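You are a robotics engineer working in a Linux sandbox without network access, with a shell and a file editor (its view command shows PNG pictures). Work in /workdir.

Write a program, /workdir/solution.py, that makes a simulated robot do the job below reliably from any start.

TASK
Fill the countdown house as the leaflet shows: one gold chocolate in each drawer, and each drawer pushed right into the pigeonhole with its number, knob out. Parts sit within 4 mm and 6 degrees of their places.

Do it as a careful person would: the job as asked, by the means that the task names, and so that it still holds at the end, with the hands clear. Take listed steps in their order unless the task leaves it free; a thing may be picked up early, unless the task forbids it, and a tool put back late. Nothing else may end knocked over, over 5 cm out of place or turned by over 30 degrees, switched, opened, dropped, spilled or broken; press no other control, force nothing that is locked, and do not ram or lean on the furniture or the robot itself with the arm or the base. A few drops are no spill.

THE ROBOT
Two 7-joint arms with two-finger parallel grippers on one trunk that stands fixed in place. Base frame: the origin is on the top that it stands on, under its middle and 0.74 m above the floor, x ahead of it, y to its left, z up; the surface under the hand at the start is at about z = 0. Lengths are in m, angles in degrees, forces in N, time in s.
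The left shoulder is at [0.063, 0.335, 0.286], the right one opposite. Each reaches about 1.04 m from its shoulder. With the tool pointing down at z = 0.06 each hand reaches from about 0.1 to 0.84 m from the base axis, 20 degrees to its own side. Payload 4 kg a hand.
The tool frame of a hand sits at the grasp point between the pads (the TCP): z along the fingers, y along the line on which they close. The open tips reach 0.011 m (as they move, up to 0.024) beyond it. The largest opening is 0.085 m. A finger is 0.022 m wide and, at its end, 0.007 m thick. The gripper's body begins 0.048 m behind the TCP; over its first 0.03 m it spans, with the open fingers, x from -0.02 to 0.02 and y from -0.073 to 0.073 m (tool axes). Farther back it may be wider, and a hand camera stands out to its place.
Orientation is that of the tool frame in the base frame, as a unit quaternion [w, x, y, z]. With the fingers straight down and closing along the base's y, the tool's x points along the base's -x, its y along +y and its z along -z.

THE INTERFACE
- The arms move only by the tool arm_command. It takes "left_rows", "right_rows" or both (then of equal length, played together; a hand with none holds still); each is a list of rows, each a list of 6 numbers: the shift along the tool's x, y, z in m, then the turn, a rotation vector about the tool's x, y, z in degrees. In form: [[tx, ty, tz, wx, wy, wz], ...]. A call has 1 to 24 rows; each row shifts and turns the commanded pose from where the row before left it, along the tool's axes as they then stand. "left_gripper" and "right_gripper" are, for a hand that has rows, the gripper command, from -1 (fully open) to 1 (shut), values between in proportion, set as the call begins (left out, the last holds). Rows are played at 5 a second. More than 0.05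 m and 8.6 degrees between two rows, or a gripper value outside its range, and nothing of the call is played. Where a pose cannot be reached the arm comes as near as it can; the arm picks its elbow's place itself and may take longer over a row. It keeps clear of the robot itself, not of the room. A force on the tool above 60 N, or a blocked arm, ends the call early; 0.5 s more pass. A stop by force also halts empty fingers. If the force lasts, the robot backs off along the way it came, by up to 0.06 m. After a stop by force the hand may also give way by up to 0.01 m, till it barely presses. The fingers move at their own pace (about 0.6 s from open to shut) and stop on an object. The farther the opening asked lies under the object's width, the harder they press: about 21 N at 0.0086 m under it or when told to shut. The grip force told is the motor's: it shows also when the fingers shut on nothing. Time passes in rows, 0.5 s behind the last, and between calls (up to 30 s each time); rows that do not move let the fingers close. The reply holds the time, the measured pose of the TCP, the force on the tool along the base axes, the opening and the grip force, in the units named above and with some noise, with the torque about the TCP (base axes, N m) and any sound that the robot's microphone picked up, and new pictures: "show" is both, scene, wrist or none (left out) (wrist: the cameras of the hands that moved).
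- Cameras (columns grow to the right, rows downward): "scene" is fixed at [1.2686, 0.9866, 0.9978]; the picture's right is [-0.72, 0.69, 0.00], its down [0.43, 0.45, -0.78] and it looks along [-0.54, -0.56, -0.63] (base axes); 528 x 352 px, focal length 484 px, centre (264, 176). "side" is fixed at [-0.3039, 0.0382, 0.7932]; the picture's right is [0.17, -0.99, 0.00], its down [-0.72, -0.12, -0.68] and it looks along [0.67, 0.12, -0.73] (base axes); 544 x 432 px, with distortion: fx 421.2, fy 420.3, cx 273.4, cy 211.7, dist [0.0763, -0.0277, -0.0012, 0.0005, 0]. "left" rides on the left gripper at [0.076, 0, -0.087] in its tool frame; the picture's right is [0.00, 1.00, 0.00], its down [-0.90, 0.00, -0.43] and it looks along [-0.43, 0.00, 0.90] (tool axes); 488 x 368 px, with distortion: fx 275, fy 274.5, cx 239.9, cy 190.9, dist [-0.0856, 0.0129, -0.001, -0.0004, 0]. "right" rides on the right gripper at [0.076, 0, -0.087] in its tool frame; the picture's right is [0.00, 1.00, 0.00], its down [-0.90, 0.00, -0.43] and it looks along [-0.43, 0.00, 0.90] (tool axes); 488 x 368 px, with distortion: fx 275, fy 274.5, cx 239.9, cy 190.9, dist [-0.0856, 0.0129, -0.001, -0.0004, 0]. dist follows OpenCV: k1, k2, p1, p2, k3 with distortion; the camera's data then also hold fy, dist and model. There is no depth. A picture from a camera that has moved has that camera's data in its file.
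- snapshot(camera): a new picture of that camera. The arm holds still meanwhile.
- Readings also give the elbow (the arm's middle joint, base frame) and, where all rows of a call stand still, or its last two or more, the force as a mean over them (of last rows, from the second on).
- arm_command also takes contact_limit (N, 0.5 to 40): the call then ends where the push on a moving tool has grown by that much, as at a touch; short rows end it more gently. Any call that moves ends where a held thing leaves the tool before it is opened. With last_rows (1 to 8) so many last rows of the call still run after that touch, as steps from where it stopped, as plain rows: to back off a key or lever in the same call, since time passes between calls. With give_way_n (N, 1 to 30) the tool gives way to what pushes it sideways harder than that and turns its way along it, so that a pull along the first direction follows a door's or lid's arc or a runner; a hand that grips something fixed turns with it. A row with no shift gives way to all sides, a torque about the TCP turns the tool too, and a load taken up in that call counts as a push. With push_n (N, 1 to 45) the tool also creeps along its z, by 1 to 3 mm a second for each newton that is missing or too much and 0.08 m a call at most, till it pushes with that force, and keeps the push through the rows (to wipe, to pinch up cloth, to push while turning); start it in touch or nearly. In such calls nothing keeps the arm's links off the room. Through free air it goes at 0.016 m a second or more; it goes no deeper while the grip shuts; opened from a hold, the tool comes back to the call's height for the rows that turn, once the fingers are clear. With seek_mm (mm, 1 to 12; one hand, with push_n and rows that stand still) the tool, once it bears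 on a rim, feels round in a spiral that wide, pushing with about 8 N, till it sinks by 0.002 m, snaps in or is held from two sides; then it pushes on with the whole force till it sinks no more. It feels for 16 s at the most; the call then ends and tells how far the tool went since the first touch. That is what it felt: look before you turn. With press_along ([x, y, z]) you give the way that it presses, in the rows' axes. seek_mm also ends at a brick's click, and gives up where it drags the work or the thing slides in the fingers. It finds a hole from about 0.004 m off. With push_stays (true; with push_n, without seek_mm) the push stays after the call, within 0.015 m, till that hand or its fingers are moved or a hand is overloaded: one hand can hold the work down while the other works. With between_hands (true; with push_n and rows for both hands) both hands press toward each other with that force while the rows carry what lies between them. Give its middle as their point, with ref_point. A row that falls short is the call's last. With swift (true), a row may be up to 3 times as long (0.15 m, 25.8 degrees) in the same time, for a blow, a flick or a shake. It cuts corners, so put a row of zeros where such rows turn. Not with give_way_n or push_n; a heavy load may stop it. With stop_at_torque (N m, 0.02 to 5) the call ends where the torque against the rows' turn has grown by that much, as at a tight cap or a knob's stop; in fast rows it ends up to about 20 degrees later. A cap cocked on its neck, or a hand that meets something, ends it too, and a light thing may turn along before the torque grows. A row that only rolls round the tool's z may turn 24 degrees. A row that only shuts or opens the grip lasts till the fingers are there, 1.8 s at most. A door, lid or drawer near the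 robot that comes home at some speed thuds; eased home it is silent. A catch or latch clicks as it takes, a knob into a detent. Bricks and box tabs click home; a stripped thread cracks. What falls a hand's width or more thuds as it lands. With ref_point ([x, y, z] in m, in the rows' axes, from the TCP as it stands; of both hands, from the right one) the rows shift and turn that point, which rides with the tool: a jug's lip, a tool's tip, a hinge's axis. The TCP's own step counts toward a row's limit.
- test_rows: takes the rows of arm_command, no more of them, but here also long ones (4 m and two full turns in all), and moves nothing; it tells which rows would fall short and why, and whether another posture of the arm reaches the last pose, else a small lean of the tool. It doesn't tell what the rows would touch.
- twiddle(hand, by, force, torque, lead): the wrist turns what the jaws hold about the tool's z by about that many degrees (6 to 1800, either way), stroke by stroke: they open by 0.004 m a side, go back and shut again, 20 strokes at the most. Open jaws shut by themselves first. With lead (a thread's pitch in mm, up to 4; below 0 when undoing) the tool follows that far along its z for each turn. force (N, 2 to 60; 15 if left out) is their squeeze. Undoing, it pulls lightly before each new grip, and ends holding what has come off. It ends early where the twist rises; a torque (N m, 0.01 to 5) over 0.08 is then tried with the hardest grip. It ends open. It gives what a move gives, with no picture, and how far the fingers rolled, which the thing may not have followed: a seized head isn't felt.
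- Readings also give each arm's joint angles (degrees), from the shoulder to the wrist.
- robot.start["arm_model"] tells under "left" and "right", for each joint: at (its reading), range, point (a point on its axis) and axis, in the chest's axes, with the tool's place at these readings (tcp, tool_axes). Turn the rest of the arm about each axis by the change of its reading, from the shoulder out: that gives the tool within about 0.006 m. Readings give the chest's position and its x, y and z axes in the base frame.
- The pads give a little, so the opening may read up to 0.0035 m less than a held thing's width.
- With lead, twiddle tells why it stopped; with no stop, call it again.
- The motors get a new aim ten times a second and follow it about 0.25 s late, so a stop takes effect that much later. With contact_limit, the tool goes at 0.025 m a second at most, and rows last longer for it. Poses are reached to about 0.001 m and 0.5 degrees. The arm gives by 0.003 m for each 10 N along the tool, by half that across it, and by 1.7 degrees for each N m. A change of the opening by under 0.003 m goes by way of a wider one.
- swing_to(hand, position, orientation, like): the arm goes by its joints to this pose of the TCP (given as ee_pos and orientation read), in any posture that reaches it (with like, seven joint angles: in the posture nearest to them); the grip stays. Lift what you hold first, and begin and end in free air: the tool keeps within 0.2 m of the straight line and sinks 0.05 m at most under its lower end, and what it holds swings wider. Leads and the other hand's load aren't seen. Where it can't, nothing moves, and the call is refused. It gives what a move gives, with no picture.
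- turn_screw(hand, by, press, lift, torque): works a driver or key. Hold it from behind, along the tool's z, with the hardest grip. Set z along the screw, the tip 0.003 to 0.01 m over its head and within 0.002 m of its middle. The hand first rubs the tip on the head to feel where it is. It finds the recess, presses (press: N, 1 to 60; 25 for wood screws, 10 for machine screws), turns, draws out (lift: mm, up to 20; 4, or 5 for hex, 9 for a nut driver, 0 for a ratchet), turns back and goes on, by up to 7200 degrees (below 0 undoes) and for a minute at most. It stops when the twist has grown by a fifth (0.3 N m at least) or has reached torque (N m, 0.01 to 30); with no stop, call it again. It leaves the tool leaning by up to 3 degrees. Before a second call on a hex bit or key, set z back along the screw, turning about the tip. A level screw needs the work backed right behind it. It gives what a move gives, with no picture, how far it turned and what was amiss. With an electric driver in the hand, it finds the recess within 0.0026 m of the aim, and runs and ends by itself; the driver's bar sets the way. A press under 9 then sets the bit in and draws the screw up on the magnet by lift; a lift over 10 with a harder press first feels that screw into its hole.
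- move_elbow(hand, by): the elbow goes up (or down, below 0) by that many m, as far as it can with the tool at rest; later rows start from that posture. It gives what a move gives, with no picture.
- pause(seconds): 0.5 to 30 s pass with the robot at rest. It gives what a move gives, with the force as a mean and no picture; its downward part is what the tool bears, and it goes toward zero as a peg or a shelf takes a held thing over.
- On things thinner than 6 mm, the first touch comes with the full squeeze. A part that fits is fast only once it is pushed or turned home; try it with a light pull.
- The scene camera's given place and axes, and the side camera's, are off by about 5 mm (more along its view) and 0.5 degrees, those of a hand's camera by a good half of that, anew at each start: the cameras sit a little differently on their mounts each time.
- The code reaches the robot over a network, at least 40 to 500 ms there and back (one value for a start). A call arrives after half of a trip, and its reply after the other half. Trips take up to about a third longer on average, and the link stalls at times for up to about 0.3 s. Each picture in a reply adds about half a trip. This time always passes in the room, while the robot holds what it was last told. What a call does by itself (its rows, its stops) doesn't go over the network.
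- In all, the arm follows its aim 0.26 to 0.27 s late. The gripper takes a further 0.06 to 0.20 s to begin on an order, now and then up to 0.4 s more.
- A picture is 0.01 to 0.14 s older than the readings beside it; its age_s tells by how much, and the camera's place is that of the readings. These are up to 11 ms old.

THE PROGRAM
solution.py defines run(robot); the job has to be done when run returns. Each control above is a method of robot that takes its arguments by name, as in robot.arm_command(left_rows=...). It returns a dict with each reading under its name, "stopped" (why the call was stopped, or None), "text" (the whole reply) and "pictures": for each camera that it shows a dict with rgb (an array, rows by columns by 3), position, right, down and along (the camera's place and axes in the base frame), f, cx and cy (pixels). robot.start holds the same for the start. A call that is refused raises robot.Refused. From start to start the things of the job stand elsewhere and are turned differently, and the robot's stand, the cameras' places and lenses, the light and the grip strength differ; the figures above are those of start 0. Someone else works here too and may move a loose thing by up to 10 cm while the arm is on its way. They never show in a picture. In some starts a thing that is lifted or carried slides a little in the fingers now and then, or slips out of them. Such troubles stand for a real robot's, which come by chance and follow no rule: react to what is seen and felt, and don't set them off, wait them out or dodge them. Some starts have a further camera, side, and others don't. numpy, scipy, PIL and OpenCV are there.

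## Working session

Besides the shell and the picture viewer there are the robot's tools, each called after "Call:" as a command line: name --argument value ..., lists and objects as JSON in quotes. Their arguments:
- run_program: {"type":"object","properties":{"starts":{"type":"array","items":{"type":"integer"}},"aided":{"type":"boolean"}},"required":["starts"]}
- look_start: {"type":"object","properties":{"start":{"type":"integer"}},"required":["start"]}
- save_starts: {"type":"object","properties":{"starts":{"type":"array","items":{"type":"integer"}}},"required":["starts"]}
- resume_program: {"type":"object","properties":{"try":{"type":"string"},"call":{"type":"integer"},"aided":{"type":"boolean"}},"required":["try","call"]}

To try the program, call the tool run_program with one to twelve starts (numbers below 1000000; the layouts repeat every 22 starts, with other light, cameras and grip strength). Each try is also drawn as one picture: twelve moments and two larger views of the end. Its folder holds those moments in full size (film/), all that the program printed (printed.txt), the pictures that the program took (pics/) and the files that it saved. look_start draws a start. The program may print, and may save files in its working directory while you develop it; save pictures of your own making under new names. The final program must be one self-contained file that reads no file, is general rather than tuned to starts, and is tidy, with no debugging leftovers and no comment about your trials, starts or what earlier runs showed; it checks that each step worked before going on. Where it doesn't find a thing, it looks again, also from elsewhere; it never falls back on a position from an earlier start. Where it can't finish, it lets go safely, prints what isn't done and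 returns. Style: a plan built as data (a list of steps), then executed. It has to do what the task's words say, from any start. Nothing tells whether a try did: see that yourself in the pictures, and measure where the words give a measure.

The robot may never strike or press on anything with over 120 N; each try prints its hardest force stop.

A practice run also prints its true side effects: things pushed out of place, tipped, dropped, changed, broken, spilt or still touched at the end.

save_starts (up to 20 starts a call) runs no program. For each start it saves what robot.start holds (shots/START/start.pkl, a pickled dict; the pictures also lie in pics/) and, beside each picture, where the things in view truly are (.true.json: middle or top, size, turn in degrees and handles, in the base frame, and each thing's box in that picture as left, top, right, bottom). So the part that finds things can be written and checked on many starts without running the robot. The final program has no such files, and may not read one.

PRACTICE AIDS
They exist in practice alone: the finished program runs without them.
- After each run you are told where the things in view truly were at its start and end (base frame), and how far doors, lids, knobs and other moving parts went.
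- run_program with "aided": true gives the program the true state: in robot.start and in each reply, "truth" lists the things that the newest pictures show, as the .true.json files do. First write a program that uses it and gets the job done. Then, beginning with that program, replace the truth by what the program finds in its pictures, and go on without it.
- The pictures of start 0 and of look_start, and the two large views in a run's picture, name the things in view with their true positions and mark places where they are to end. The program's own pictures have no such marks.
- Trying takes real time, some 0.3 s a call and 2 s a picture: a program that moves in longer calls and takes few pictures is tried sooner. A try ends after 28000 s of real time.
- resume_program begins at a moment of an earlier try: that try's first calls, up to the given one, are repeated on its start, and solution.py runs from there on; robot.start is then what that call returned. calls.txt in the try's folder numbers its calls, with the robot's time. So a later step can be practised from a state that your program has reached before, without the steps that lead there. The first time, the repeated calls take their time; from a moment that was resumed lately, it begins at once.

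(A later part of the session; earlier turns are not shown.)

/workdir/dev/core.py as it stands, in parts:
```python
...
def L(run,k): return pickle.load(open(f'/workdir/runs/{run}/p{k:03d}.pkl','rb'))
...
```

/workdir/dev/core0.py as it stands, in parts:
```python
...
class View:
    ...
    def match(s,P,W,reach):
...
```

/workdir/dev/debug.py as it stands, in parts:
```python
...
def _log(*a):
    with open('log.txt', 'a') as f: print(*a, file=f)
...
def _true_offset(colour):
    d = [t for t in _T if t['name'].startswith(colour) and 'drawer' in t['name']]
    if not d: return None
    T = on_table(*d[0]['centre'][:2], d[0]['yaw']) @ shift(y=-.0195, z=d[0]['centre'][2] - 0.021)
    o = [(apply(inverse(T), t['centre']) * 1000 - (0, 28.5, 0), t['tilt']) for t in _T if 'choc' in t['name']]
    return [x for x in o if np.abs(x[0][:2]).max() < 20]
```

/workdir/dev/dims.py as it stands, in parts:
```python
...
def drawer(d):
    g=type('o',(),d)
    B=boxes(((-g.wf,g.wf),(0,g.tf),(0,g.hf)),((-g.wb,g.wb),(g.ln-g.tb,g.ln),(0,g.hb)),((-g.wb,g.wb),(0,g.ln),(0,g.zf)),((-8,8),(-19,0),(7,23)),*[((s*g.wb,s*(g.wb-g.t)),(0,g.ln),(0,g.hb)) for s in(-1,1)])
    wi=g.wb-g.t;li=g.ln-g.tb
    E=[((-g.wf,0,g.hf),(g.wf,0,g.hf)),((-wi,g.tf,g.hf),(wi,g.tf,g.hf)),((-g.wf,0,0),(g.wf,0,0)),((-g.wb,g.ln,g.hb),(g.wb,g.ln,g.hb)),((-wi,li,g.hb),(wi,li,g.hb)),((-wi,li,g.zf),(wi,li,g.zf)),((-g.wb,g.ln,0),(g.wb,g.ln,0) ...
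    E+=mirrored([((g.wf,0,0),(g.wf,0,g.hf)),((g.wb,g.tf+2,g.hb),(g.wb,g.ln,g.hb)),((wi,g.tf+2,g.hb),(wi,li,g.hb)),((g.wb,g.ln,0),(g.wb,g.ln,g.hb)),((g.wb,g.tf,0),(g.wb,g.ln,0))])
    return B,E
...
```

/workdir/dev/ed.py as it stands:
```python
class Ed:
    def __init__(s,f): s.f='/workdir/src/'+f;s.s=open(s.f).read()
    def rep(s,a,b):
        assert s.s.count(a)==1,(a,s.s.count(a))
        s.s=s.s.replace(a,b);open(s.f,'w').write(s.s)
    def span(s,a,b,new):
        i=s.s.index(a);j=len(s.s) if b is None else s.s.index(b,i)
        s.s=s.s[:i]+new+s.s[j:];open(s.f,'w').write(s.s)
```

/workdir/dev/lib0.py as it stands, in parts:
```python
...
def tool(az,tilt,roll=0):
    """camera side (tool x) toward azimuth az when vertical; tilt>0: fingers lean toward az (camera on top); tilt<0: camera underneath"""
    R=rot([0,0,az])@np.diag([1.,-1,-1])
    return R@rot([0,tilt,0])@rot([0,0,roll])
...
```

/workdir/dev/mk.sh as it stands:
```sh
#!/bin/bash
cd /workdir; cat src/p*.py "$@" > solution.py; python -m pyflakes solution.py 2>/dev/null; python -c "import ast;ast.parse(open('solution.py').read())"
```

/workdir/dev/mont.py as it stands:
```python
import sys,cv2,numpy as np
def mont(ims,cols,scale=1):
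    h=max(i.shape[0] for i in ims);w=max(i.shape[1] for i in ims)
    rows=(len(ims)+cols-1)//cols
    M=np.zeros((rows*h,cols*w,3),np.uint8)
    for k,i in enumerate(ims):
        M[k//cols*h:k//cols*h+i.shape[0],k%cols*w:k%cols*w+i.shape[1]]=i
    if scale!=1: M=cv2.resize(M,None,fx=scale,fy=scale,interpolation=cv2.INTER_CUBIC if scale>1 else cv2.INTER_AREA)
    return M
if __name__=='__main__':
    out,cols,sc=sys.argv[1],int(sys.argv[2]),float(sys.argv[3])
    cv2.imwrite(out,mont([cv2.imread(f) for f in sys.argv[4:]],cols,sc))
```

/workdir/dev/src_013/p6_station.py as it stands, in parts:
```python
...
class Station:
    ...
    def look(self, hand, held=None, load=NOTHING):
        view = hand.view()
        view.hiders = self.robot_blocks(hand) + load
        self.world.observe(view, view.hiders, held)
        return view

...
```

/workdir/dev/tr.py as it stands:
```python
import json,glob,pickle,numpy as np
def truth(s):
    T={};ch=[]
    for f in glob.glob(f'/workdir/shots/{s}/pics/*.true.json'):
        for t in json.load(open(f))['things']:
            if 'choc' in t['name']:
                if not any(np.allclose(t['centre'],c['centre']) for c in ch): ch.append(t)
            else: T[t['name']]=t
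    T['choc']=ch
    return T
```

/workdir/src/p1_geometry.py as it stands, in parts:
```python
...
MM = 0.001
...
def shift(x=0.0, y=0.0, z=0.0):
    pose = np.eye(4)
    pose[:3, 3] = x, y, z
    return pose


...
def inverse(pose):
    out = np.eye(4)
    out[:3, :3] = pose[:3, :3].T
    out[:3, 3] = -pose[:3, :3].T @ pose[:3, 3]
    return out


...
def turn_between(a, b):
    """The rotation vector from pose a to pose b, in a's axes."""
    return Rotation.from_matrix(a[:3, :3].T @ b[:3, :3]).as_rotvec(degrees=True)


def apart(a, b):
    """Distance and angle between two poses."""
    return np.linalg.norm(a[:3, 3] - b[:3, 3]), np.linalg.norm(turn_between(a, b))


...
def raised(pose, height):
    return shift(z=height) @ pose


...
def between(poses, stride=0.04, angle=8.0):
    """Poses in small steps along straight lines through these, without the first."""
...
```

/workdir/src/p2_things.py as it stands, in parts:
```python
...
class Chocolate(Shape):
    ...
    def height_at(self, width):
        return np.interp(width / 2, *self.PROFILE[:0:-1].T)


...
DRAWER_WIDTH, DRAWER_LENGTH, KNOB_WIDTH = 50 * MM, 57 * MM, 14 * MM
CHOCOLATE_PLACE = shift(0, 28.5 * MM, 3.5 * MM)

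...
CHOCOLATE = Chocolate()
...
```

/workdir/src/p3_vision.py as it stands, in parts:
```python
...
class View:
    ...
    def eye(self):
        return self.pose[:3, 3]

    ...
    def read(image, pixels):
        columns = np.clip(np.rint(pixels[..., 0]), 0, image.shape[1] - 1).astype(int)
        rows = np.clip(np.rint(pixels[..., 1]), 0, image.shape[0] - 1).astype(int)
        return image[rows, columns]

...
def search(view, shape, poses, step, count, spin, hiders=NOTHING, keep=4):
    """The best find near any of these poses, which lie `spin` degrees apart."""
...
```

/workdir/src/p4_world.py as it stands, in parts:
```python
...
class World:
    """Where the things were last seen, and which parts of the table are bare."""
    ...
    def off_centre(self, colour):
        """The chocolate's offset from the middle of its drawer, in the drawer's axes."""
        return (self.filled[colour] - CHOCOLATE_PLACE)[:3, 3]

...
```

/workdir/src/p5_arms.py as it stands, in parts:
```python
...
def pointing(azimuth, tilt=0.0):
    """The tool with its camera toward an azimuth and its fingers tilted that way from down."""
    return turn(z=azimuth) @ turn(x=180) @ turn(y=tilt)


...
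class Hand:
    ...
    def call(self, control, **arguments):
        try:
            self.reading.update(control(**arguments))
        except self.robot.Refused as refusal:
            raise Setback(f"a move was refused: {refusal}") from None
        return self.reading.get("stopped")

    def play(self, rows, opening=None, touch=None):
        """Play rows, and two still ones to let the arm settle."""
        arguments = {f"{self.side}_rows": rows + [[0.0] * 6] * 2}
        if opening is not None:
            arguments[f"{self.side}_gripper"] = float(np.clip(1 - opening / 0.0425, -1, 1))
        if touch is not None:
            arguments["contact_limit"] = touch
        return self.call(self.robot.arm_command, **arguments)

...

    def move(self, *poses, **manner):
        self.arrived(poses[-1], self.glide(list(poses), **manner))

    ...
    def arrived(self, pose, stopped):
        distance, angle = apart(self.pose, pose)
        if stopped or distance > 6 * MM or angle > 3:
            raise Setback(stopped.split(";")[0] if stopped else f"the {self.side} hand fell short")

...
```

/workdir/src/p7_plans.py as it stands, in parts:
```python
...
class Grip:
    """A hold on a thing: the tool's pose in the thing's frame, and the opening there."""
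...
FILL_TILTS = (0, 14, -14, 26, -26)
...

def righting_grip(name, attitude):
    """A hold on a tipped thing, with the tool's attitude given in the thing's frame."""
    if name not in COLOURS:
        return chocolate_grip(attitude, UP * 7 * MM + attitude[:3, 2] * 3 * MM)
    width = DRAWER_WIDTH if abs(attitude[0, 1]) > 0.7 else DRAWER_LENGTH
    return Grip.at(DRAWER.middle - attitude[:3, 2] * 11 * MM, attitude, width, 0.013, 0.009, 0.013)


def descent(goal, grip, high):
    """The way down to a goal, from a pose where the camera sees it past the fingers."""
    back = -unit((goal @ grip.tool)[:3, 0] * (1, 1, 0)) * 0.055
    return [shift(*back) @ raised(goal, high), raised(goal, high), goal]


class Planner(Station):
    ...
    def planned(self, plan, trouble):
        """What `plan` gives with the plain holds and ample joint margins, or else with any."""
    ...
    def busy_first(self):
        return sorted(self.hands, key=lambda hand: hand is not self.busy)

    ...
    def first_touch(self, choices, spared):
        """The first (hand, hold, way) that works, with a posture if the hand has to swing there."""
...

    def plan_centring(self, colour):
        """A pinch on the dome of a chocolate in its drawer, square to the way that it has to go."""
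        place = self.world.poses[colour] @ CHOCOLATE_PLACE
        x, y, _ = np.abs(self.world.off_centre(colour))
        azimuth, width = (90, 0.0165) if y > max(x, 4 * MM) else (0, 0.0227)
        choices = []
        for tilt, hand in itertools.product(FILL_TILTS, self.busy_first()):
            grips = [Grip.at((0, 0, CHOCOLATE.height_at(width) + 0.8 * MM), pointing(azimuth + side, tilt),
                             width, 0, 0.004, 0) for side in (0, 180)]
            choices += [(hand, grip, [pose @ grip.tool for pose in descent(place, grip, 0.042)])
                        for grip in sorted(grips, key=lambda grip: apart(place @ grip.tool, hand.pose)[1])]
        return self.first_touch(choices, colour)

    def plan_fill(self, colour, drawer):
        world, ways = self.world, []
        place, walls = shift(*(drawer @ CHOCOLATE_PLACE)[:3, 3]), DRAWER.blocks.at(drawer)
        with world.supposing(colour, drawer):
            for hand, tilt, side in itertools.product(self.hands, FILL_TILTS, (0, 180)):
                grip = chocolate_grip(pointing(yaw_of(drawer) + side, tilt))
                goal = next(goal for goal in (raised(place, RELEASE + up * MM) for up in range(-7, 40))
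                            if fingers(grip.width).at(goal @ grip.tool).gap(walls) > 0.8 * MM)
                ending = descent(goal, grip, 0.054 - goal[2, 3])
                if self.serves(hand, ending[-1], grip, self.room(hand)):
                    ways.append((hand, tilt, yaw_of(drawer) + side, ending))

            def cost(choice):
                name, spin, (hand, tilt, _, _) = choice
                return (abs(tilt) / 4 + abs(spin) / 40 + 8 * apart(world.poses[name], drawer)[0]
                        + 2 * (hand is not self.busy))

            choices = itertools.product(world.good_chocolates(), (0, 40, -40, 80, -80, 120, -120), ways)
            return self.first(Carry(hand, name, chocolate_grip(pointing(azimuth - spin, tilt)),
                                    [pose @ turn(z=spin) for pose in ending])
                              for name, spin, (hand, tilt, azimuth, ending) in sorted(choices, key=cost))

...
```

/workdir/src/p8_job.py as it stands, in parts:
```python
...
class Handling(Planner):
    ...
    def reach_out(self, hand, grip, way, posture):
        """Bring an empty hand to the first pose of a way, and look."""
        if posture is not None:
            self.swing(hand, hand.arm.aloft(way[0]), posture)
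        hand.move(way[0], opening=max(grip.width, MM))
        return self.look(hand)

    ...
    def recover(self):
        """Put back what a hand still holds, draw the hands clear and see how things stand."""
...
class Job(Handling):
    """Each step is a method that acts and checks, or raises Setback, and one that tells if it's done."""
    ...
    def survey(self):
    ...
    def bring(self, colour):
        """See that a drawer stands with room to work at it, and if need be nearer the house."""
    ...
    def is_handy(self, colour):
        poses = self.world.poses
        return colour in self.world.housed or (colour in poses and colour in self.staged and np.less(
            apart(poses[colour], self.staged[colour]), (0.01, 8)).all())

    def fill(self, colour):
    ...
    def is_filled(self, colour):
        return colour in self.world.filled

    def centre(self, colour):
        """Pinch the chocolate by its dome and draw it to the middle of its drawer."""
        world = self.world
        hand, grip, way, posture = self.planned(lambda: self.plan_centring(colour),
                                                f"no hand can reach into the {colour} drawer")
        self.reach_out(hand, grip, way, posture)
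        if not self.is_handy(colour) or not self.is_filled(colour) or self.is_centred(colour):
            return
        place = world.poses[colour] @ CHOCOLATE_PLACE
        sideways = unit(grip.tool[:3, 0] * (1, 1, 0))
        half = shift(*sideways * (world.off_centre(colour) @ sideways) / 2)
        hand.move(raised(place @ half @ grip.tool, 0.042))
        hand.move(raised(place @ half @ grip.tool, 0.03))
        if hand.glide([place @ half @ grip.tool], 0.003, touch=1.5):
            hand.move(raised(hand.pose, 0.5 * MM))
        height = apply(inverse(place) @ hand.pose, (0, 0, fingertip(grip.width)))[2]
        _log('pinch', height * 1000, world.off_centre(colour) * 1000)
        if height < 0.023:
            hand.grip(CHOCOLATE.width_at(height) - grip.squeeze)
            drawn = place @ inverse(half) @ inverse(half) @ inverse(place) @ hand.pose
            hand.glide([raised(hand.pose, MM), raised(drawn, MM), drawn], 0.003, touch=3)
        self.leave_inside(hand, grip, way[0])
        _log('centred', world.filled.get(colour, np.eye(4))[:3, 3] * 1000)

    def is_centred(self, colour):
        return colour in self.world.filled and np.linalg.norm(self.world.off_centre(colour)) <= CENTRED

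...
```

```bash
cd /workdir/dev && cat > m1.py <<'EOF'
from ed import Ed
e=Ed('p7_plans.py')
e.span('    def plan_centring(self, colour):','    def plan_fill(', '''    def plan_centring(self, colour):
        """Fingertips on the dome of a chocolate in its drawer, as far apart as the walls allow."""
        place, offset = self.world.poses[colour] @ CHOCOLATE_PLACE, self.world.off_centre(colour)
        choices = []
        for tilt, hand in itertools.product(FILL_TILTS, self.busy_first()):
            grips = [dome_grip(offset, side, tilt) for side in (0, 180)]
            choices += [(hand, grip, [pose @ grip.tool for pose in descent(place, grip, 0.042)])
                        for grip in sorted(grips, key=lambda grip: apart(place @ grip.tool, hand.pose)[1])]
        return self.first_touch(choices, colour)

''')
e.rep('''def righting_grip(''','''def dome_grip(offset, side, tilt):
    """Fingertips astride a chocolate that lies so far from its place, in the frame of that place."""
    room = INSIDE - 14 * MM - np.abs(offset[:2])
    axis = room.argmax()
    width = np.clip(2 * room[axis], 0, 0.02)
    limits = INSIDE - 12 * MM
    limits[axis] -= 2 * MM + width / 2
    tips = np.r_[np.clip(offset[:2], -limits, limits), CHOCOLATE.height_at(width)]
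    return Grip.at(tips, pointing(side + 90 * (axis == 0), tilt), width, 0, 0, 0)


def righting_grip(''')
e=Ed('p2_things.py')
e.rep('''CHOCOLATE_PLACE = shift(''','''INSIDE = np.array([22.2, 25.6]) * MM        # from its middle to its walls
CHOCOLATE_PLACE = shift(''')
e=Ed('p5_arms.py')
e.span('    def play(self','    def move(self','''    def play(self, rows, opening=None, touch=None, press=None):
        """Play rows, and two still ones to let the arm settle."""
        arguments = {f"{self.side}_rows": rows + [[0.0] * 6] * 2, "contact_limit": touch, "push_n": press}
        if opening is not None:
            arguments[f"{self.side}_gripper"] = float(np.clip(1 - opening / 0.0425, -1, 1))
        return self.call(self.robot.arm_command,
                         **{name: value for name, value in arguments.items() if value is not None})

    def grip(self, opening):
        self.play([], opening)

    def glide(self, poses, stride=0.04, **manner):
        """Go through poses on straight lines; tells why the move stopped early, if it did."""
        steps = [self.pose] + between([self.pose] + poses, stride)
        rows = [np.r_[(inverse(a) @ b)[:3, 3], turn_between(a, b)].tolist()
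                for a, b in zip(steps, steps[1:])]
        for first in range(0, len(rows), 22):
            if stopped := self.play(rows[first:first + 22], **manner):
                self.trail += steps[:np.argmin([apart(step, self.pose)[0] for step in steps])]
                return stopped
        self.trail += steps
        return None

''')
e=Ed('p8_job.py')
e.span('    def centre(self, colour):','    def is_centred(','''    def centre(self, colour):
        """Press lightly on the chocolate's dome and draw it to the middle of its drawer."""
        world, offset = self.world, self.world.off_centre(colour)
        hand, grip, way, posture = self.planned(lambda: self.plan_centring(colour),
                                                f"no hand can reach into the {colour} drawer")
        self.reach_out(hand, grip, way, posture)
        if (not self.is_handy(colour) or not self.is_filled(colour) or self.is_centred(colour)
                or np.linalg.norm(world.off_centre(colour) - offset) > 2 * MM):
            return
        place, offset = world.poses[colour] @ CHOCOLATE_PLACE, world.off_centre(colour)
        dome = place @ grip.tool
        hand.move(raised(dome, 0.042))
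        hand.move(raised(dome, 0.025))
        hand.glide([raised(dome, -MM)], 0.002, touch=2)
        _log('pinch', (hand.pose - dome)[2, 3] * 1000, grip.width * 1000, offset * 1000)
        if (hand.pose - dome)[2, 3] < 5 * MM:
            hand.glide([hand.pose], press=3)
            hand.glide([shift(*place[:3, :3] @ offset * -1.15) @ hand.pose], 0.002, press=3)
        hand.move(raised(hand.pose, 0.045), way[0], stride=0.015)
        self.look(hand)
        _log('centred', world.filled.get(colour, np.eye(4))[:3, 3] * 1000)

''')
EOF
PYTHONPATH=. python m1.py
cat > e8.py <<'EOF'

_SHIFT = [np.zeros(3)]; _real = World.off_centre
def run(robot):
    global CHOCOLATE_PLACE
    job = Job(robot); w = job.world; job.survey()
    c = 'red'
    if not job.plan_fill(c, w.poses[c]): job.bring(c)
    job.staged[c] = w.poses[c]
    job.fill(c); print(c, 'fill', _true_offset(c))
    def o(): 
        t = _true_offset(c); return '(%.0f %.0f%s)' % (*t[0][0][:2], ' tilt' if t[0][1] else '') if t else '?'
    for t in [(0, 13), (10, 13), (-9, 0), (3, -4), (-10, -13), (4, 0), (0, 4)]:
        try:
            line = f'{t} out:'
            for _ in range(5):
                off = w.off_centre(c); want = np.r_[t, 0] * MM - off
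                if np.linalg.norm(want) < 2 * MM: break
                job.staged[c] = w.poses[c]
                hand, grip, way, posture = job.plan_centring(c); job.reach_out(hand, grip, way, posture)
                place = w.poses[c] @ CHOCOLATE_PLACE; dome = place @ grip.tool
                hand.move(raised(dome, 0.042)); hand.move(raised(dome, 0.025)); hand.glide([raised(dome, -MM)], 0.002, touch=2)
                hand.glide([hand.pose], press=3)
                axis = int(abs(grip.tool[1, 1]) > 0.7); lim = INSIDE - 12 * MM; lim[axis] -= 2 * MM + grip.width / 2
                at = (inverse(place) @ hand.pose)[:2, 3]
                if np.linalg.norm(np.clip(at + 1.2 * want[:2], -lim, lim) - at) < 2 * MM:
                    hand.move(raised(hand.pose, 0.008)); hand.grip(0); hand.glide([raised(hand.pose, -0.008)], 0.002, touch=2); lim = INSIDE - 12 * MM; lim[axis] -= 2 * MM
                go = np.clip(at + 1.5 * want[:2], -lim, lim) - at
                hand.glide([shift(*place[:3, :2] @ go) @ hand.pose], 0.002, press=3)
                hand.move(raised(hand.pose, 0.045), way[0], stride=0.015); job.look(hand); line += o()
            line += ' back:'
            for _ in range(6):
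                if job.is_centred(c): break
                job.staged[c] = w.poses[c]
                job.centre(c); line += o()
            print(line)
        except (Setback, KeyError) as e:
            print(line, 'SETBACK', e); job.recover()
EOF
cd .. && dev/mk.sh dev/debug.py dev/e8.py
```

```text
(no output)
```

Call:
run_program --starts '[1,6]' --aided true

```text
start 1: the program ran to its end; ended at 521 s after 290 calls; force stops 0; side effects: none; picture: runs/017_start1/film.png
truly, at the start (base frame, m): countdown house middle [0.224, -0.126, 0.109], turned 128.0 degrees; red little drawer middle [0.569, -0.312, 0.021], turned 138.0 degrees; gold chocolate middle [0.316, 0.136, 0.015], turned 125.0 degrees; orange little drawer middle [0.616, -0.12, 0.021], turned 132.0 degrees; gold chocolate middle [0.285, 0.18, 0.015], turned 165.0 degrees; yellow little drawer middle [0.454, -0.072, 0.021], turned 137.0 degrees; gold chocolate middle [0.253, 0.224, 0.015], turned -155.0 degrees; green little drawer middle [0.778, -0.282, 0.021], turned 131.0 degrees; gold chocolate middle [0.222, 0.268, 0.015], turned -115.0 degrees; teal little drawer middle [0.483, -0.17, 0.021], turned 134.0 degrees; gold chocolate middle [0.27, 0.103, 0.015], turned -75.0 degrees; blue little drawer middle [0.534, -0.241, 0.021], turned 127.0 degrees; gold chocolate middle [0.239, 0.147, 0.015], turned -35.0 degrees; purple little drawer middle [0.684, -0.18, 0.021], turned 127.0 degrees; gold chocolate middle [0.208, 0.191, 0.015], turned 5.0 degrees; pink little drawer middle [0.697, -0.393, 0.021], turned 114.0 degrees
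truly, at the end (base frame, m): countdown house middle [0.224, -0.126, 0.109], turned 128.0 degrees; red little drawer middle [0.578, -0.308, 0.021], turned 134.0 degrees; gold chocolate middle [0.316, 0.136, 0.015], turned 125.0 degrees; orange little drawer middle [0.616, -0.12, 0.021], turned 132.0 degrees; gold chocolate middle [0.285, 0.18, 0.015], turned 165.0 degrees; yellow little drawer middle [0.454, -0.072, 0.021], turned 137.0 degrees; gold chocolate middle [0.253, 0.224, 0.015], turned -155.0 degrees; green little drawer middle [0.778, -0.282, 0.021], turned 131.0 degrees; gold chocolate middle [0.222, 0.268, 0.015], turned -115.0 degrees; teal little drawer middle [0.483, -0.17, 0.021], turned 134.0 degrees; gold chocolate middle [0.571, -0.316, 0.015], turned -73.0 degrees; blue little drawer middle [0.552, -0.209, 0.021], turned 128.0 degrees; gold chocolate middle [0.239, 0.147, 0.015], turned -35.0 degrees; purple little drawer middle [0.684, -0.18, 0.021], turned 127.0 degrees; gold chocolate middle [0.208, 0.191, 0.015], turned 5.0 degrees; pink little drawer middle [0.697, -0.393, 0.021], turned 114.0 degrees
red fill [(array([ 1. ,  0.2, 15. ]), 0)]
(0, 13) out:(2 4)(-0 9)(0 14) back:(0 2)
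(10, 13) out:(10 1) SETBACK stopped in row 3 (right hand): the held thing left the tool
(-9, 0) out:(-3 -1)(-9 1) back:(-0 -1)
(3, -4) out:(4 -1)(3 -3) back:(1 0)
(-10, -13) out:(-6 -1)(-8 -1)(-8 -9)(-9 -10)(-9 -10) back:(-2 -1)
(4, 0) out:(6 2)(3 -1) back:(1 0)
(0, 4) out:(-0 1) SETBACK stopped in row 2 (right hand): the held thing left the tool

start 6: the program ran to its end; ended at 534 s after 279 calls; force stops 0; side effects: none; picture: runs/017_start6/film.png
truly, at the start (base frame, m): countdown house middle [0.242, -0.154, 0.109], turned 140.0 degrees; red little drawer middle [0.453, -0.306, 0.021], turned 176.0 degrees; gold chocolate middle [0.294, 0.161, 0.015], turned 147.0 degrees; orange little drawer middle [0.591, -0.146, 0.021], turned 129.0 degrees; gold chocolate middle [0.249, 0.19, 0.015], turned -173.0 degrees; yellow little drawer middle [0.434, -0.17, 0.021], turned 143.0 degrees; gold chocolate middle [0.204, 0.22, 0.015], turned -133.0 degrees; green little drawer middle [0.745, -0.26, 0.021], turned 115.0 degrees; gold chocolate middle [0.159, 0.25, 0.015], turned -93.0 degrees; teal little drawer middle [0.517, -0.035, 0.021], turned 107.0 degrees; gold chocolate middle [0.263, 0.114, 0.015], turned -53.0 degrees; blue little drawer middle [0.554, -0.255, 0.021], turned 137.0 degrees; gold chocolate middle [0.218, 0.143, 0.015], turned -13.0 degrees; purple little drawer middle [0.686, -0.201, 0.021], turned 130.0 degrees; gold chocolate middle [0.173, 0.173, 0.015], turned 27.0 degrees; pink little drawer middle [0.597, -0.47, 0.021], turned 126.0 degrees
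truly, at the end (base frame, m): countdown house middle [0.242, -0.154, 0.109], turned 140.0 degrees; red little drawer middle [0.466, -0.299, 0.021], turned 180.0 degrees; gold chocolate middle [0.294, 0.161, 0.015], turned 147.0 degrees; orange little drawer middle [0.591, -0.146, 0.021], turned 129.0 degrees; gold chocolate middle [0.249, 0.19, 0.015], turned -173.0 degrees; yellow little drawer middle [0.434, -0.17, 0.021], turned 143.0 degrees; gold chocolate middle [0.204, 0.22, 0.015], turned -133.0 degrees; green little drawer middle [0.745, -0.26, 0.021], turned 115.0 degrees; gold chocolate middle [0.159, 0.25, 0.015], turned -93.0 degrees; teal little drawer middle [0.517, -0.035, 0.021], turned 107.0 degrees; gold chocolate middle [0.465, -0.308, 0.015], turned -46.0 degrees; blue little drawer middle [0.554, -0.255, 0.021], turned 137.0 degrees; gold chocolate middle [0.218, 0.143, 0.015], turned -13.0 degrees; purple little drawer middle [0.686, -0.201, 0.021], turned 130.0 degrees; gold chocolate middle [0.173, 0.173, 0.015], turned 27.0 degrees; pink little drawer middle [0.597, -0.47, 0.021], turned 126.0 degrees
red fill [(array([ 2.4,  0.2, 15. ]), 0)]
(0, 13) out:(0 0)(-0 -0) SETBACK stopped in row 3 (right hand): the held thing left the tool
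(10, 13) out:(3 9)(4 10)(2 12)(7 13)(7 13) back:(0 0)
(-9, 0) out:(-9 -1) back:(-0 -1)
(3, -4) out:(3 -2) SETBACK stopped in row 3 (right hand): the held thing left the tool
(-10, -13) out:(3 -4)(-5 -4)(-7 -4)(-8 -4)(-8 -11) back:(-1 -1)
(4, 0) out:(6 0) back:(1 -2)
(0, 4) out: SETBACK stopped in row 3 (right hand): the held thing left the tool
```

```bash
cd /workdir && grep -n -B7 -A8 "held thing left" runs/017_start1/log.txt | cut -c1-170 | head -60; cat > dev/t21.py <<'EOF'
from core import *
import os
k=0;last=None
while os.path.exists(f'/workdir/runs/017_start1/p{k:03d}.pkl'):
    p=L('017_start1',k); t=[t for t in p['truth'] if t['name'].startswith('blue')]
    if t and t[0]['centre']!=last: print(k,p['last']['time_s'],t[0]['centre']); last=t[0]['centre']
    k+=1
EOF
cd dev; python t21.py
```

```text
77-    163.9s cpu 12 right 3 [ 560.1 -319.3   41.4] [  1.  44.   0.  95.  -0.  41. 136.]  open 21.0 1N [-1.2, 0.6, 3.0]  
78-          err [-0.2  0.1  0.4 -0.1 -0.1  0. ] 
79-    165.1s cpu 12 right 3 [ 559.1 -319.3   47.9] [  1.  44.   0.  94.  -0.  42. 136.]  open 19.9 0N [-0.9, -0.4, 0.3]  
80-          err [ 0.7 -0.7  1.5  0.1  0.1 -0. ] 
81-    166.7s cpu 12 right 2 [ 559.3 -319.3   48.4] [  1.  43.   0.  94.  -0.  42. 136.]  open 0.0 21N [0.5, 0.2, 1.0]  
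82-    167.7s cpu 12 right 6 [ 559.2 -319.3   48.7] [  1.  43.   0.  94.  -0.  42. 136.]  open 0.0 21N [-0.1, -0.3, 1.2] stopped in row 2 (right hand): the force on the t
83-          err [ 0.1 -0.1 -8.3  0.1  0.1 -0. ] 2
84:    168.8s cpu 12 right 7 [ 557.8 -321.4   49. ] [  1.  43.   0.  95.  -0.  42. 136.]  open 0.0 24N [0.7, -0.2, 1.0] stopped in row 3 (right hand): the held thing left
85-          err [ 1.1  7.3 -0.3  0.   0.   0. ] 
86-    171.2s cpu 12 right 9 [ 601.8 -356.4   83.3] [ -3.  44.  -1.  83.   1.  52. 139.]  open 0.0 24N [-0.8, -0.2, -0.2]  
87-          err [-0.3 -0.4  1.   0.1  0.1 -0.1] 
88-  view 13 right
89-    173.0s cpu 12 right 3 [ 599.1 -357.3   87.9] [ -4.  44.  -1.  84.   1.  52. 139.]  open 14.8 0N [0.7, -0.3, -0.1]  
90-          err [ 0.8  1.3 -0.9 -0.3 -0.4  0.3] 
91-  view 14 right
92-    175.0s cpu 13 right 4 [ 559.4 -320.7   86.6] [  1.  40.  -0.  93.   0.  47. 136.]  open 14.8 0N [0.3, 0.4, -0.4]  
--
169-    246.9s cpu 17 right 3 [ 555.  -312.8   41.3] [ 27.  50.  42.  97. -42.  50. -10.]  open 20.5 2N [-0.5, -0.3, 3.5]  
170-          err [ 0.3 -0.4  0.5  0.   0.   0. ] 
171-    248.1s cpu 17 right 3 [ 554.6 -312.8   48.3] [ 28.  49.  43.  97. -42.  51. -10.]  open 20.1 0N [-0.2, -0.2, 0.0]  
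172-          err [-0.3  0.3  1.   0.   0.   0. ] 
173-    249.7s cpu 17 right 2 [ 554.7 -312.8   48.6] [ 28.  49.  43.  97. -42.  51. -10.]  open 0.2 21N [0.1, -0.3, 0.9]  
174-    250.7s cpu 17 right 6 [ 554.6 -312.8   48.7] [ 28.  49.  43.  97. -42.  51. -10.]  open 0.2 20N [0.2, -0.3, 0.9] stopped in row 2 (right hand): the force on the t
175-          err [-0.1  0.  -8.1  0.   0.   0. ] 2
176:    252.0s cpu 17 right 8 [ 552.3 -315.4   48.6] [ 27.  49.  43.  98. -42.  51. -10.]  open 0.2 21N [-0.2, -1.3, 0.9] stopped in row 4 (right hand): the held thing le
177-          err [ 0.1 -8.1  0.1  0.   0.   0. ] 
178:    253.0s cpu 17 right 9 [ 553.4 -315.9   61. ] [ 28.  48.  43.  97. -40.  52. -11.]  open 0.2 25N [-0.7, 0.4, -0.3] stopped in row 3 (right hand): the held thing le
179-          err [55.7  2.4 23.3  0.4  0.1 -0.2] 
180-    255.4s cpu 17 right 9 [ 550.5 -318.1  339.4] [ 31.  30.  55.  70. -25.  91. -24.]  open 0.2 25N [-0.3, 0.3, 1.1]  
181-          err [-0.1  1.1  0.6  0.1 -0.1  0. ] 
182-  view 23 right
183-    261.7s cpu 18 right 9 [ 511.3 -274.7   84.5] [  8.  36.   2. 102.  -3.  42. -48.]  open 20.2 0N [0.5, -0.6, 0.1]  
184-          err [-3.4  1.4 -0.2  0.1 -0.3  0. ] 
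185-  view 24 right
186-    263.7s cpu 18 right 4 [ 555.3 -313.5   84.7] [  4.  40.   3.  94.  -2.  47. -43.]  open 20.2 0N [0.1, 0.7, 0.1]  
--
258-    327.3s cpu 23 right 3 [ 562.7 -317.4   41.7] [  4.  44.   5.  94.  -5.  41. -41.]  open 20.5 0N [-0.5, -0.9, 3.0]  
259-          err [0.4 0.  0.5 0.  0.1 0. ] 
260-    328.5s cpu 23 right 3 [ 562.4 -317.4   47.8] [  4.  44.   5.  94.  -4.  42. -41.]  open 20.2 0N [-1.0, 0.3, 0.4]  
261-          err [-0.2  0.2  1.9 -0.  -0.1 -0. ] 
262-    330.1s cpu 23 right 2 [ 562.2 -317.2   48.5] [  4.  44.   5.  94.  -4.  42. -41.]  open 0.0 21N [0.4, -0.3, 1.3]  
263-    331.1s cpu 23 right 6 [ 562.  -317.2   48.6] [  4.  44.   5.  94.  -4.  42. -41.]  open 0.0 21N [-0.9, 0.0, 0.7] stopped in row 2 (right hand): the force on the t
264-          err [-0.1  0.1 -8.1  0.   0.   0. ] 2
265:    332.4s cpu 23 right 4 [ 565.2 -316.7   48.5] [  4.  44.   5.  94.  -4.  43. -41.]  open 0.0 25N [-2.0, -1.2, 1.3] stopped in row 4 (right hand): the held thing le
266-          err [0.5 0.4 0.1 0.  0.  0. ] 
267-    334.8s cpu 23 right 9 [ 522.6 -278.2   85.1] [ 10.  36.   5. 100.  -4.  43. -46.]  open 0.0 25N [0.0, -0.6, 0.3]  
268-          err [ 0.5 -0.3 -0.3 -0.1  0.1  0. ] 
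269-  view 33 right
270-    336.6s cpu 23 right 3 [ 523.8 -276.4   85.1] [ 10.  36.   5. 100.  -5.  43. -46.]  open 16.6 0N [0.0, -0.4, 0.5]  
271-          err [-0.2 -0.5  0.9  0.3 -0.1  0. ] 
272-  view 34 right
273-    338.6s cpu 24 right 4 [ 563.1 -316.1   85.8] [  5.  40.   6.  92.  -4.  48. -42.]  open 16.6 0N [-0.2, -0.6, -0.1]  
--
455-    494.2s cpu 37 right 3 [ 572.1 -313.3   41.5] [  7.  45.   8.  92.  -9.  43. -41.]  open 20.8 1N [-0.9, 0.8, 2.7]  
456-          err [ 0.4 -0.1  0.5  0.   0.   0. ] 
457-    495.4s cpu 37 right 3 [ 571.2 -313.3   48.4] [  7.  44.   8.  92.  -8.  44. -41.]  open 20.0 0N [0.4, 0.0, -0.3]  
458-          err [-0.6  0.6  1.1  0.   0.   0. ] 
459-    496.9s cpu 37 right 2 [ 571.3 -313.3   48.8] [  7.  44.   8.  92.  -8.  44. -41.]  open 0.0 21N [0.0, -0.1, 1.3]  
460-    498.0s cpu 37 right 6 [ 571.3 -313.3   48.7] [  7.  44.   8.  92.  -8.  44. -41.]  open 0.0 21N [-0.1, -0.1, 1.2] stopped in row 2 (right hand): the force on the 
461-          err [ 0.  -0.  -7.9  0.   0.   0. ] 2
0 29.5 [0.534, -0.241, 0.021]
15 188.8 [0.552, -0.209, 0.021]
```

```bash
cd /workdir && sed -n 640,660p runs/015_start1/log.txt | cut -c1-200; awk '/err/{print}' runs/013_start*/log.txt runs/015_start*/log.txt | python -c "
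import sys,re,numpy as np
E=[]
for l in sys.stdin:
    m=re.search(r'\[(.*)\]\s*(\S*)',l); v=np.array(m.group(1).split(),float)
    if not m.group(2): E.append([np.linalg.norm(v[:3]),np.linalg.norm(v[3:])])
E=np.array(E); print(len(E),np.percentile(E,[50,90,99,99.5,100],axis=0))"
```

```text
    778.3s cpu 47 right 9 [ 695.8 -391.4   47.8] [-13.  60. -19.  59.  19.  63.  19.]  open 5.7 1N [0.1, 0.7, 2.0]  
          err [-0.6  0.1  0.4  0.1  0.   0. ] 3
    779.9s cpu 47 right 2 [ 695.8 -391.7   47. ] [-13.  60. -19.  58.  19.  63.  19.]  open 20.4 0N [0.6, 0.0, 0.8]  
    781.1s cpu 47 right 3 [ 696.7 -391.7   48.9] [-13.  60. -19.  58.  19.  64.  19.]  open 20.4 0N [-0.4, -0.2, -0.6]  
          err [0.8 0.4 0.1 0.1 0.1 0. ] 
    782.3s cpu 47 right 2 [ 696.7 -391.7   48.9] [-13.  60. -19.  58.  19.  64.  19.]  open 16.9 0N [0.3, -0.5, -0.6]  
    784.9s cpu 47 right 10 [ 639.1 -418.6   88.3] [-18.  51. -20.  72.  18.  60.  21.]  open 16.9 0N [-0.7, -0.4, -0.4]  
          err [ 0.1 -0.6 -1.1 -0.2 -0.3 -0.2] 
  view 69 right
centred [ 0.  29.   3.5]
1542 [[1.39642400e+00 2.82842712e-01]
 [2.87228132e+00 5.00000000e-01]
 [4.84283792e+00 6.70820393e-01]
 [6.26566877e+00 7.28010989e-01]
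 [4.88539313e+02 2.72001838e+01]]
```

```bash
cd /workdir && for f in runs/013_start*/log.txt runs/015_start*/log.txt; do python - "$f" <<'EOF'
import sys,re,numpy as np
ls=open(sys.argv[1]).read().split('\n')
for i,l in enumerate(ls):
    m=re.search(r'err \[(.*)\]\s*(\S*)',l)
    if m and not m.group(2):
        v=np.array(m.group(1).split(),float)
        if np.linalg.norm(v[:3])>4.8: print(sys.argv[1][5:16],i,v,ls[i-1][4:190])
EOF
done
```

```text
013_start1/ 498 [ 3.   3.9 -1.8  0.  -0.3 -0. ] 591.9s cpu 32 right 9 [207.7 194.5 341.8] [75. 33.  2. 54. -1. 93. 61.]  open 39.8 0N [0.3, 0.0, 1.0]  
013_start13 880 [-1.104e+02 -4.745e+02  3.650e+01 -1.000e-01  0.000e+00 -2.720e+01] 1072.7s cpu 82 right 21 [ 425.5 -440.    60.3] [-60.  58. -72. 116.  66.  62. 141.]  open 40.7 0N [0.9, -0.8, -0.2] stopped in row 1 (right hand): the held thing left the tool; the comma
013_start2/ 734 [-91.7  86.3 -10.5  -0.2   0.4   8.3] 832.5s cpu 42 right 24 [ 566.7 -362.9   71.3] [ 34.  62.  73.  93. -62.  74. -66.]  open 41.0 0N [0.4, 0.5, -0.4] stopped in row 22 (right hand): the held thing left the tool; the comman
013_start3/ 156 [-3.6  2.9 -1.6 -0.2  0.2  0.3] 244.5s cpu 20 right 1 [111.2 191.3  98.4] [  54.   56.  -58.   86. -130.  -67.  -98.]  open 50.1 27N [0.1, -0.3, -0.9]  
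013_start3/ 310 [-56.1  76.4 -41.6  -0.6   0.1   0.2] 426.9s cpu 37 left 15 [265.7  95.8  94.4] [-32.  61. -52. 126. -11.  33. 122.]  open 0.0 26N [0.0, 0.3, 0.6] stopped in row 11 (left hand): the held thing left the tool; the commanded po
013_start3/ 424 [-4.5  1.  -2.4 -0.1 -0.1  0. ] 537.2s cpu 42 right 7 [ 730.6 -443.   113.7] [  0.  64.  35.  40. 148. -82.  56.]  open 14.2 0N [0.5, -0.5, 0.3]  
013_start3/ 905 [-3.6  3.6 -2.5  0.1 -0.1 -0. ] 1040.8s cpu 62 right 7 [ 604.5 -349.5  342.5] [  -0.   33.    4.   54.   -2.   92. -119.]  open 58.2 0N [0.2, -0.3, 0.2]  
013_start3/ 970 [ 25.9 -45.2   2.8  -0.4  -0.2  -0.4] 1107.4s cpu 65 right 19 [431.5 -35.4  94. ] [  40.   36.    3.   98.   -3.   46. -156.]  open 40.6 0N [-1.3, 1.4, 0.7] stopped in row 18 (right hand): the held thing left the tool; the c
013_start4/ 431 [ 5.1  3.3 -3.6 -0.2 -0.4 -0.5] 558.7s cpu 48 right 9 [214.8 259.9 100.4] [ 92.  55.  38.  67. 147. -68.   2.]  open 50.1 19N [-0.2, 0.0, 0.8]  
013_start4/ 735 [54.7  1.7 21.9 -0.2 -0.3 -0.2] 877.2s cpu 62 right 7 [434.3 -73.9  56. ] [ 34.  38.   0. 104.   0.  37. 113.]  open 22.6 0N [-0.1, 0.3, 2.0] stopped in row 3 (right hand): the held thing left the tool; the commanded p
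013_start4/ 833 [ 3.4 -2.  -2.8  0.1  0.2  0.2] 964.2s cpu 66 right 7 [ 707.3 -218.8  110.1] [ 11.  58.   2.  50.  -2.  73. -49.]  open 68.7 0N [-0.5, 0.2, -0.7]  
013_start4/ 841 [ 3.9 -2.4 -2.  -0.1 -0.1  0.1] 975.8s cpu 66 right 17 [370.6 -18.9 103.3] [  53.   32.   12.  105.   -9.   44. -105.]  open 57.4 20N [-0.1, -0.4, -0.2]  
013_start4/ 936 [ 169.8 -156.1   18.9    0.2    0.4   -6.7] 1071.8s cpu 70 right 21 [ 529.3 -211.2   77.9] [  18.   39.    6.   97.   -5.   44. -127.]  open 41.2 0N [0.2, -0.4, 0.2] stopped in row 12 (right hand): the held thing left the tool; th
015_start1/ 566 [ 1.2  2.3 -5.5 -0.   0.2 -0.1] 699.3s cpu 43 right 16 [ 665.4 -349.1   90.5] [ -0.  51.   3.  67.  -2.  62. -62.]  open 22.5 6N [0.1, 0.7, -0.7]  
015_start1/ 569 [-2.4 -4.9  3.9  0.   0.2 -0. ] 708.5s cpu 43 right 16 [181.  240.3  50.3] [  81.   52.    5.   75.   -5.   54. -140.]  open 22.5 6N [-0.7, 0.0, -0.7]  
015_start6/ 357 [ 0.6 -0.3 -4.8 -0.1 -0.2  0.2] 526.7s cpu 30 right 24 [524.4 -88.5  89.8] [27. 42. -0. 88.  0. 50. 79.]  open 22.3 8N [0.1, 0.4, 0.0]  
015_start6/ 545 [-0.3  3.3  4.9 -0.  -0.1  0.3] 721.1s cpu 40 right 10 [ 641.2 -165.3   80.1] [ 21.  52.  12.  68. -11.  61. -59.]  open 21.9 8N [-0.8, 0.2, -0.2]  
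```

```bash
cd /workdir/dev && cat > m2.py <<'EOF'
from ed import Ed
e=Ed('p5_arms.py')
e.rep('distance > 6 * MM or angle > 3','distance > 10 * MM or angle > 3')
EOF
PYTHONPATH=. python m2.py; cd ..; dev/mk.sh dev/debug.py; cat > dev/fin.py <<'EOF'
"""usage: fin.py run...  : steps, setbacks and the time of each try"""
import sys,re,glob
for pat in sys.argv[1:]:
    for d in sorted(glob.glob(f'/workdir/runs/{pat}*')):
        ls=open(d+'/log.txt').read().split('\n'); t=0; out=[]; v=0
        for i,l in enumerate(ls):
            m=re.match(r'\s+([\d.]+)s cpu',l)
            if m: t=float(m.group(1))
            m=re.match(r'\s+view (\d+)',l)
            if m: v=int(m.group(1))
            if l.startswith('STEP'):
                c=[c for c in 'red orange yellow green teal blue purple pink'.split() if ' '+c+' ' in l]
                k=[k for w,k in (('upright chocolate','CHOC'),('have it upright','FIND'),('at hand','b'),('put a','F'),('middle','C'),('slide','S'),('push','P'),('calibrate','SURVEY')) if w in l][0]
                c=c[0] if c else ''
                if not out or c!=last: out.append(f'\n  {c}@{t:.0f}s/v{v}:')
                last=c; out.append(k)
            if l.startswith('SETBACK'): out.append(f'[L{i+1} v{v} {l[8:70]}]')
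        print(d[14:],' '.join(out))
EOF
```

```text
(no output)
```

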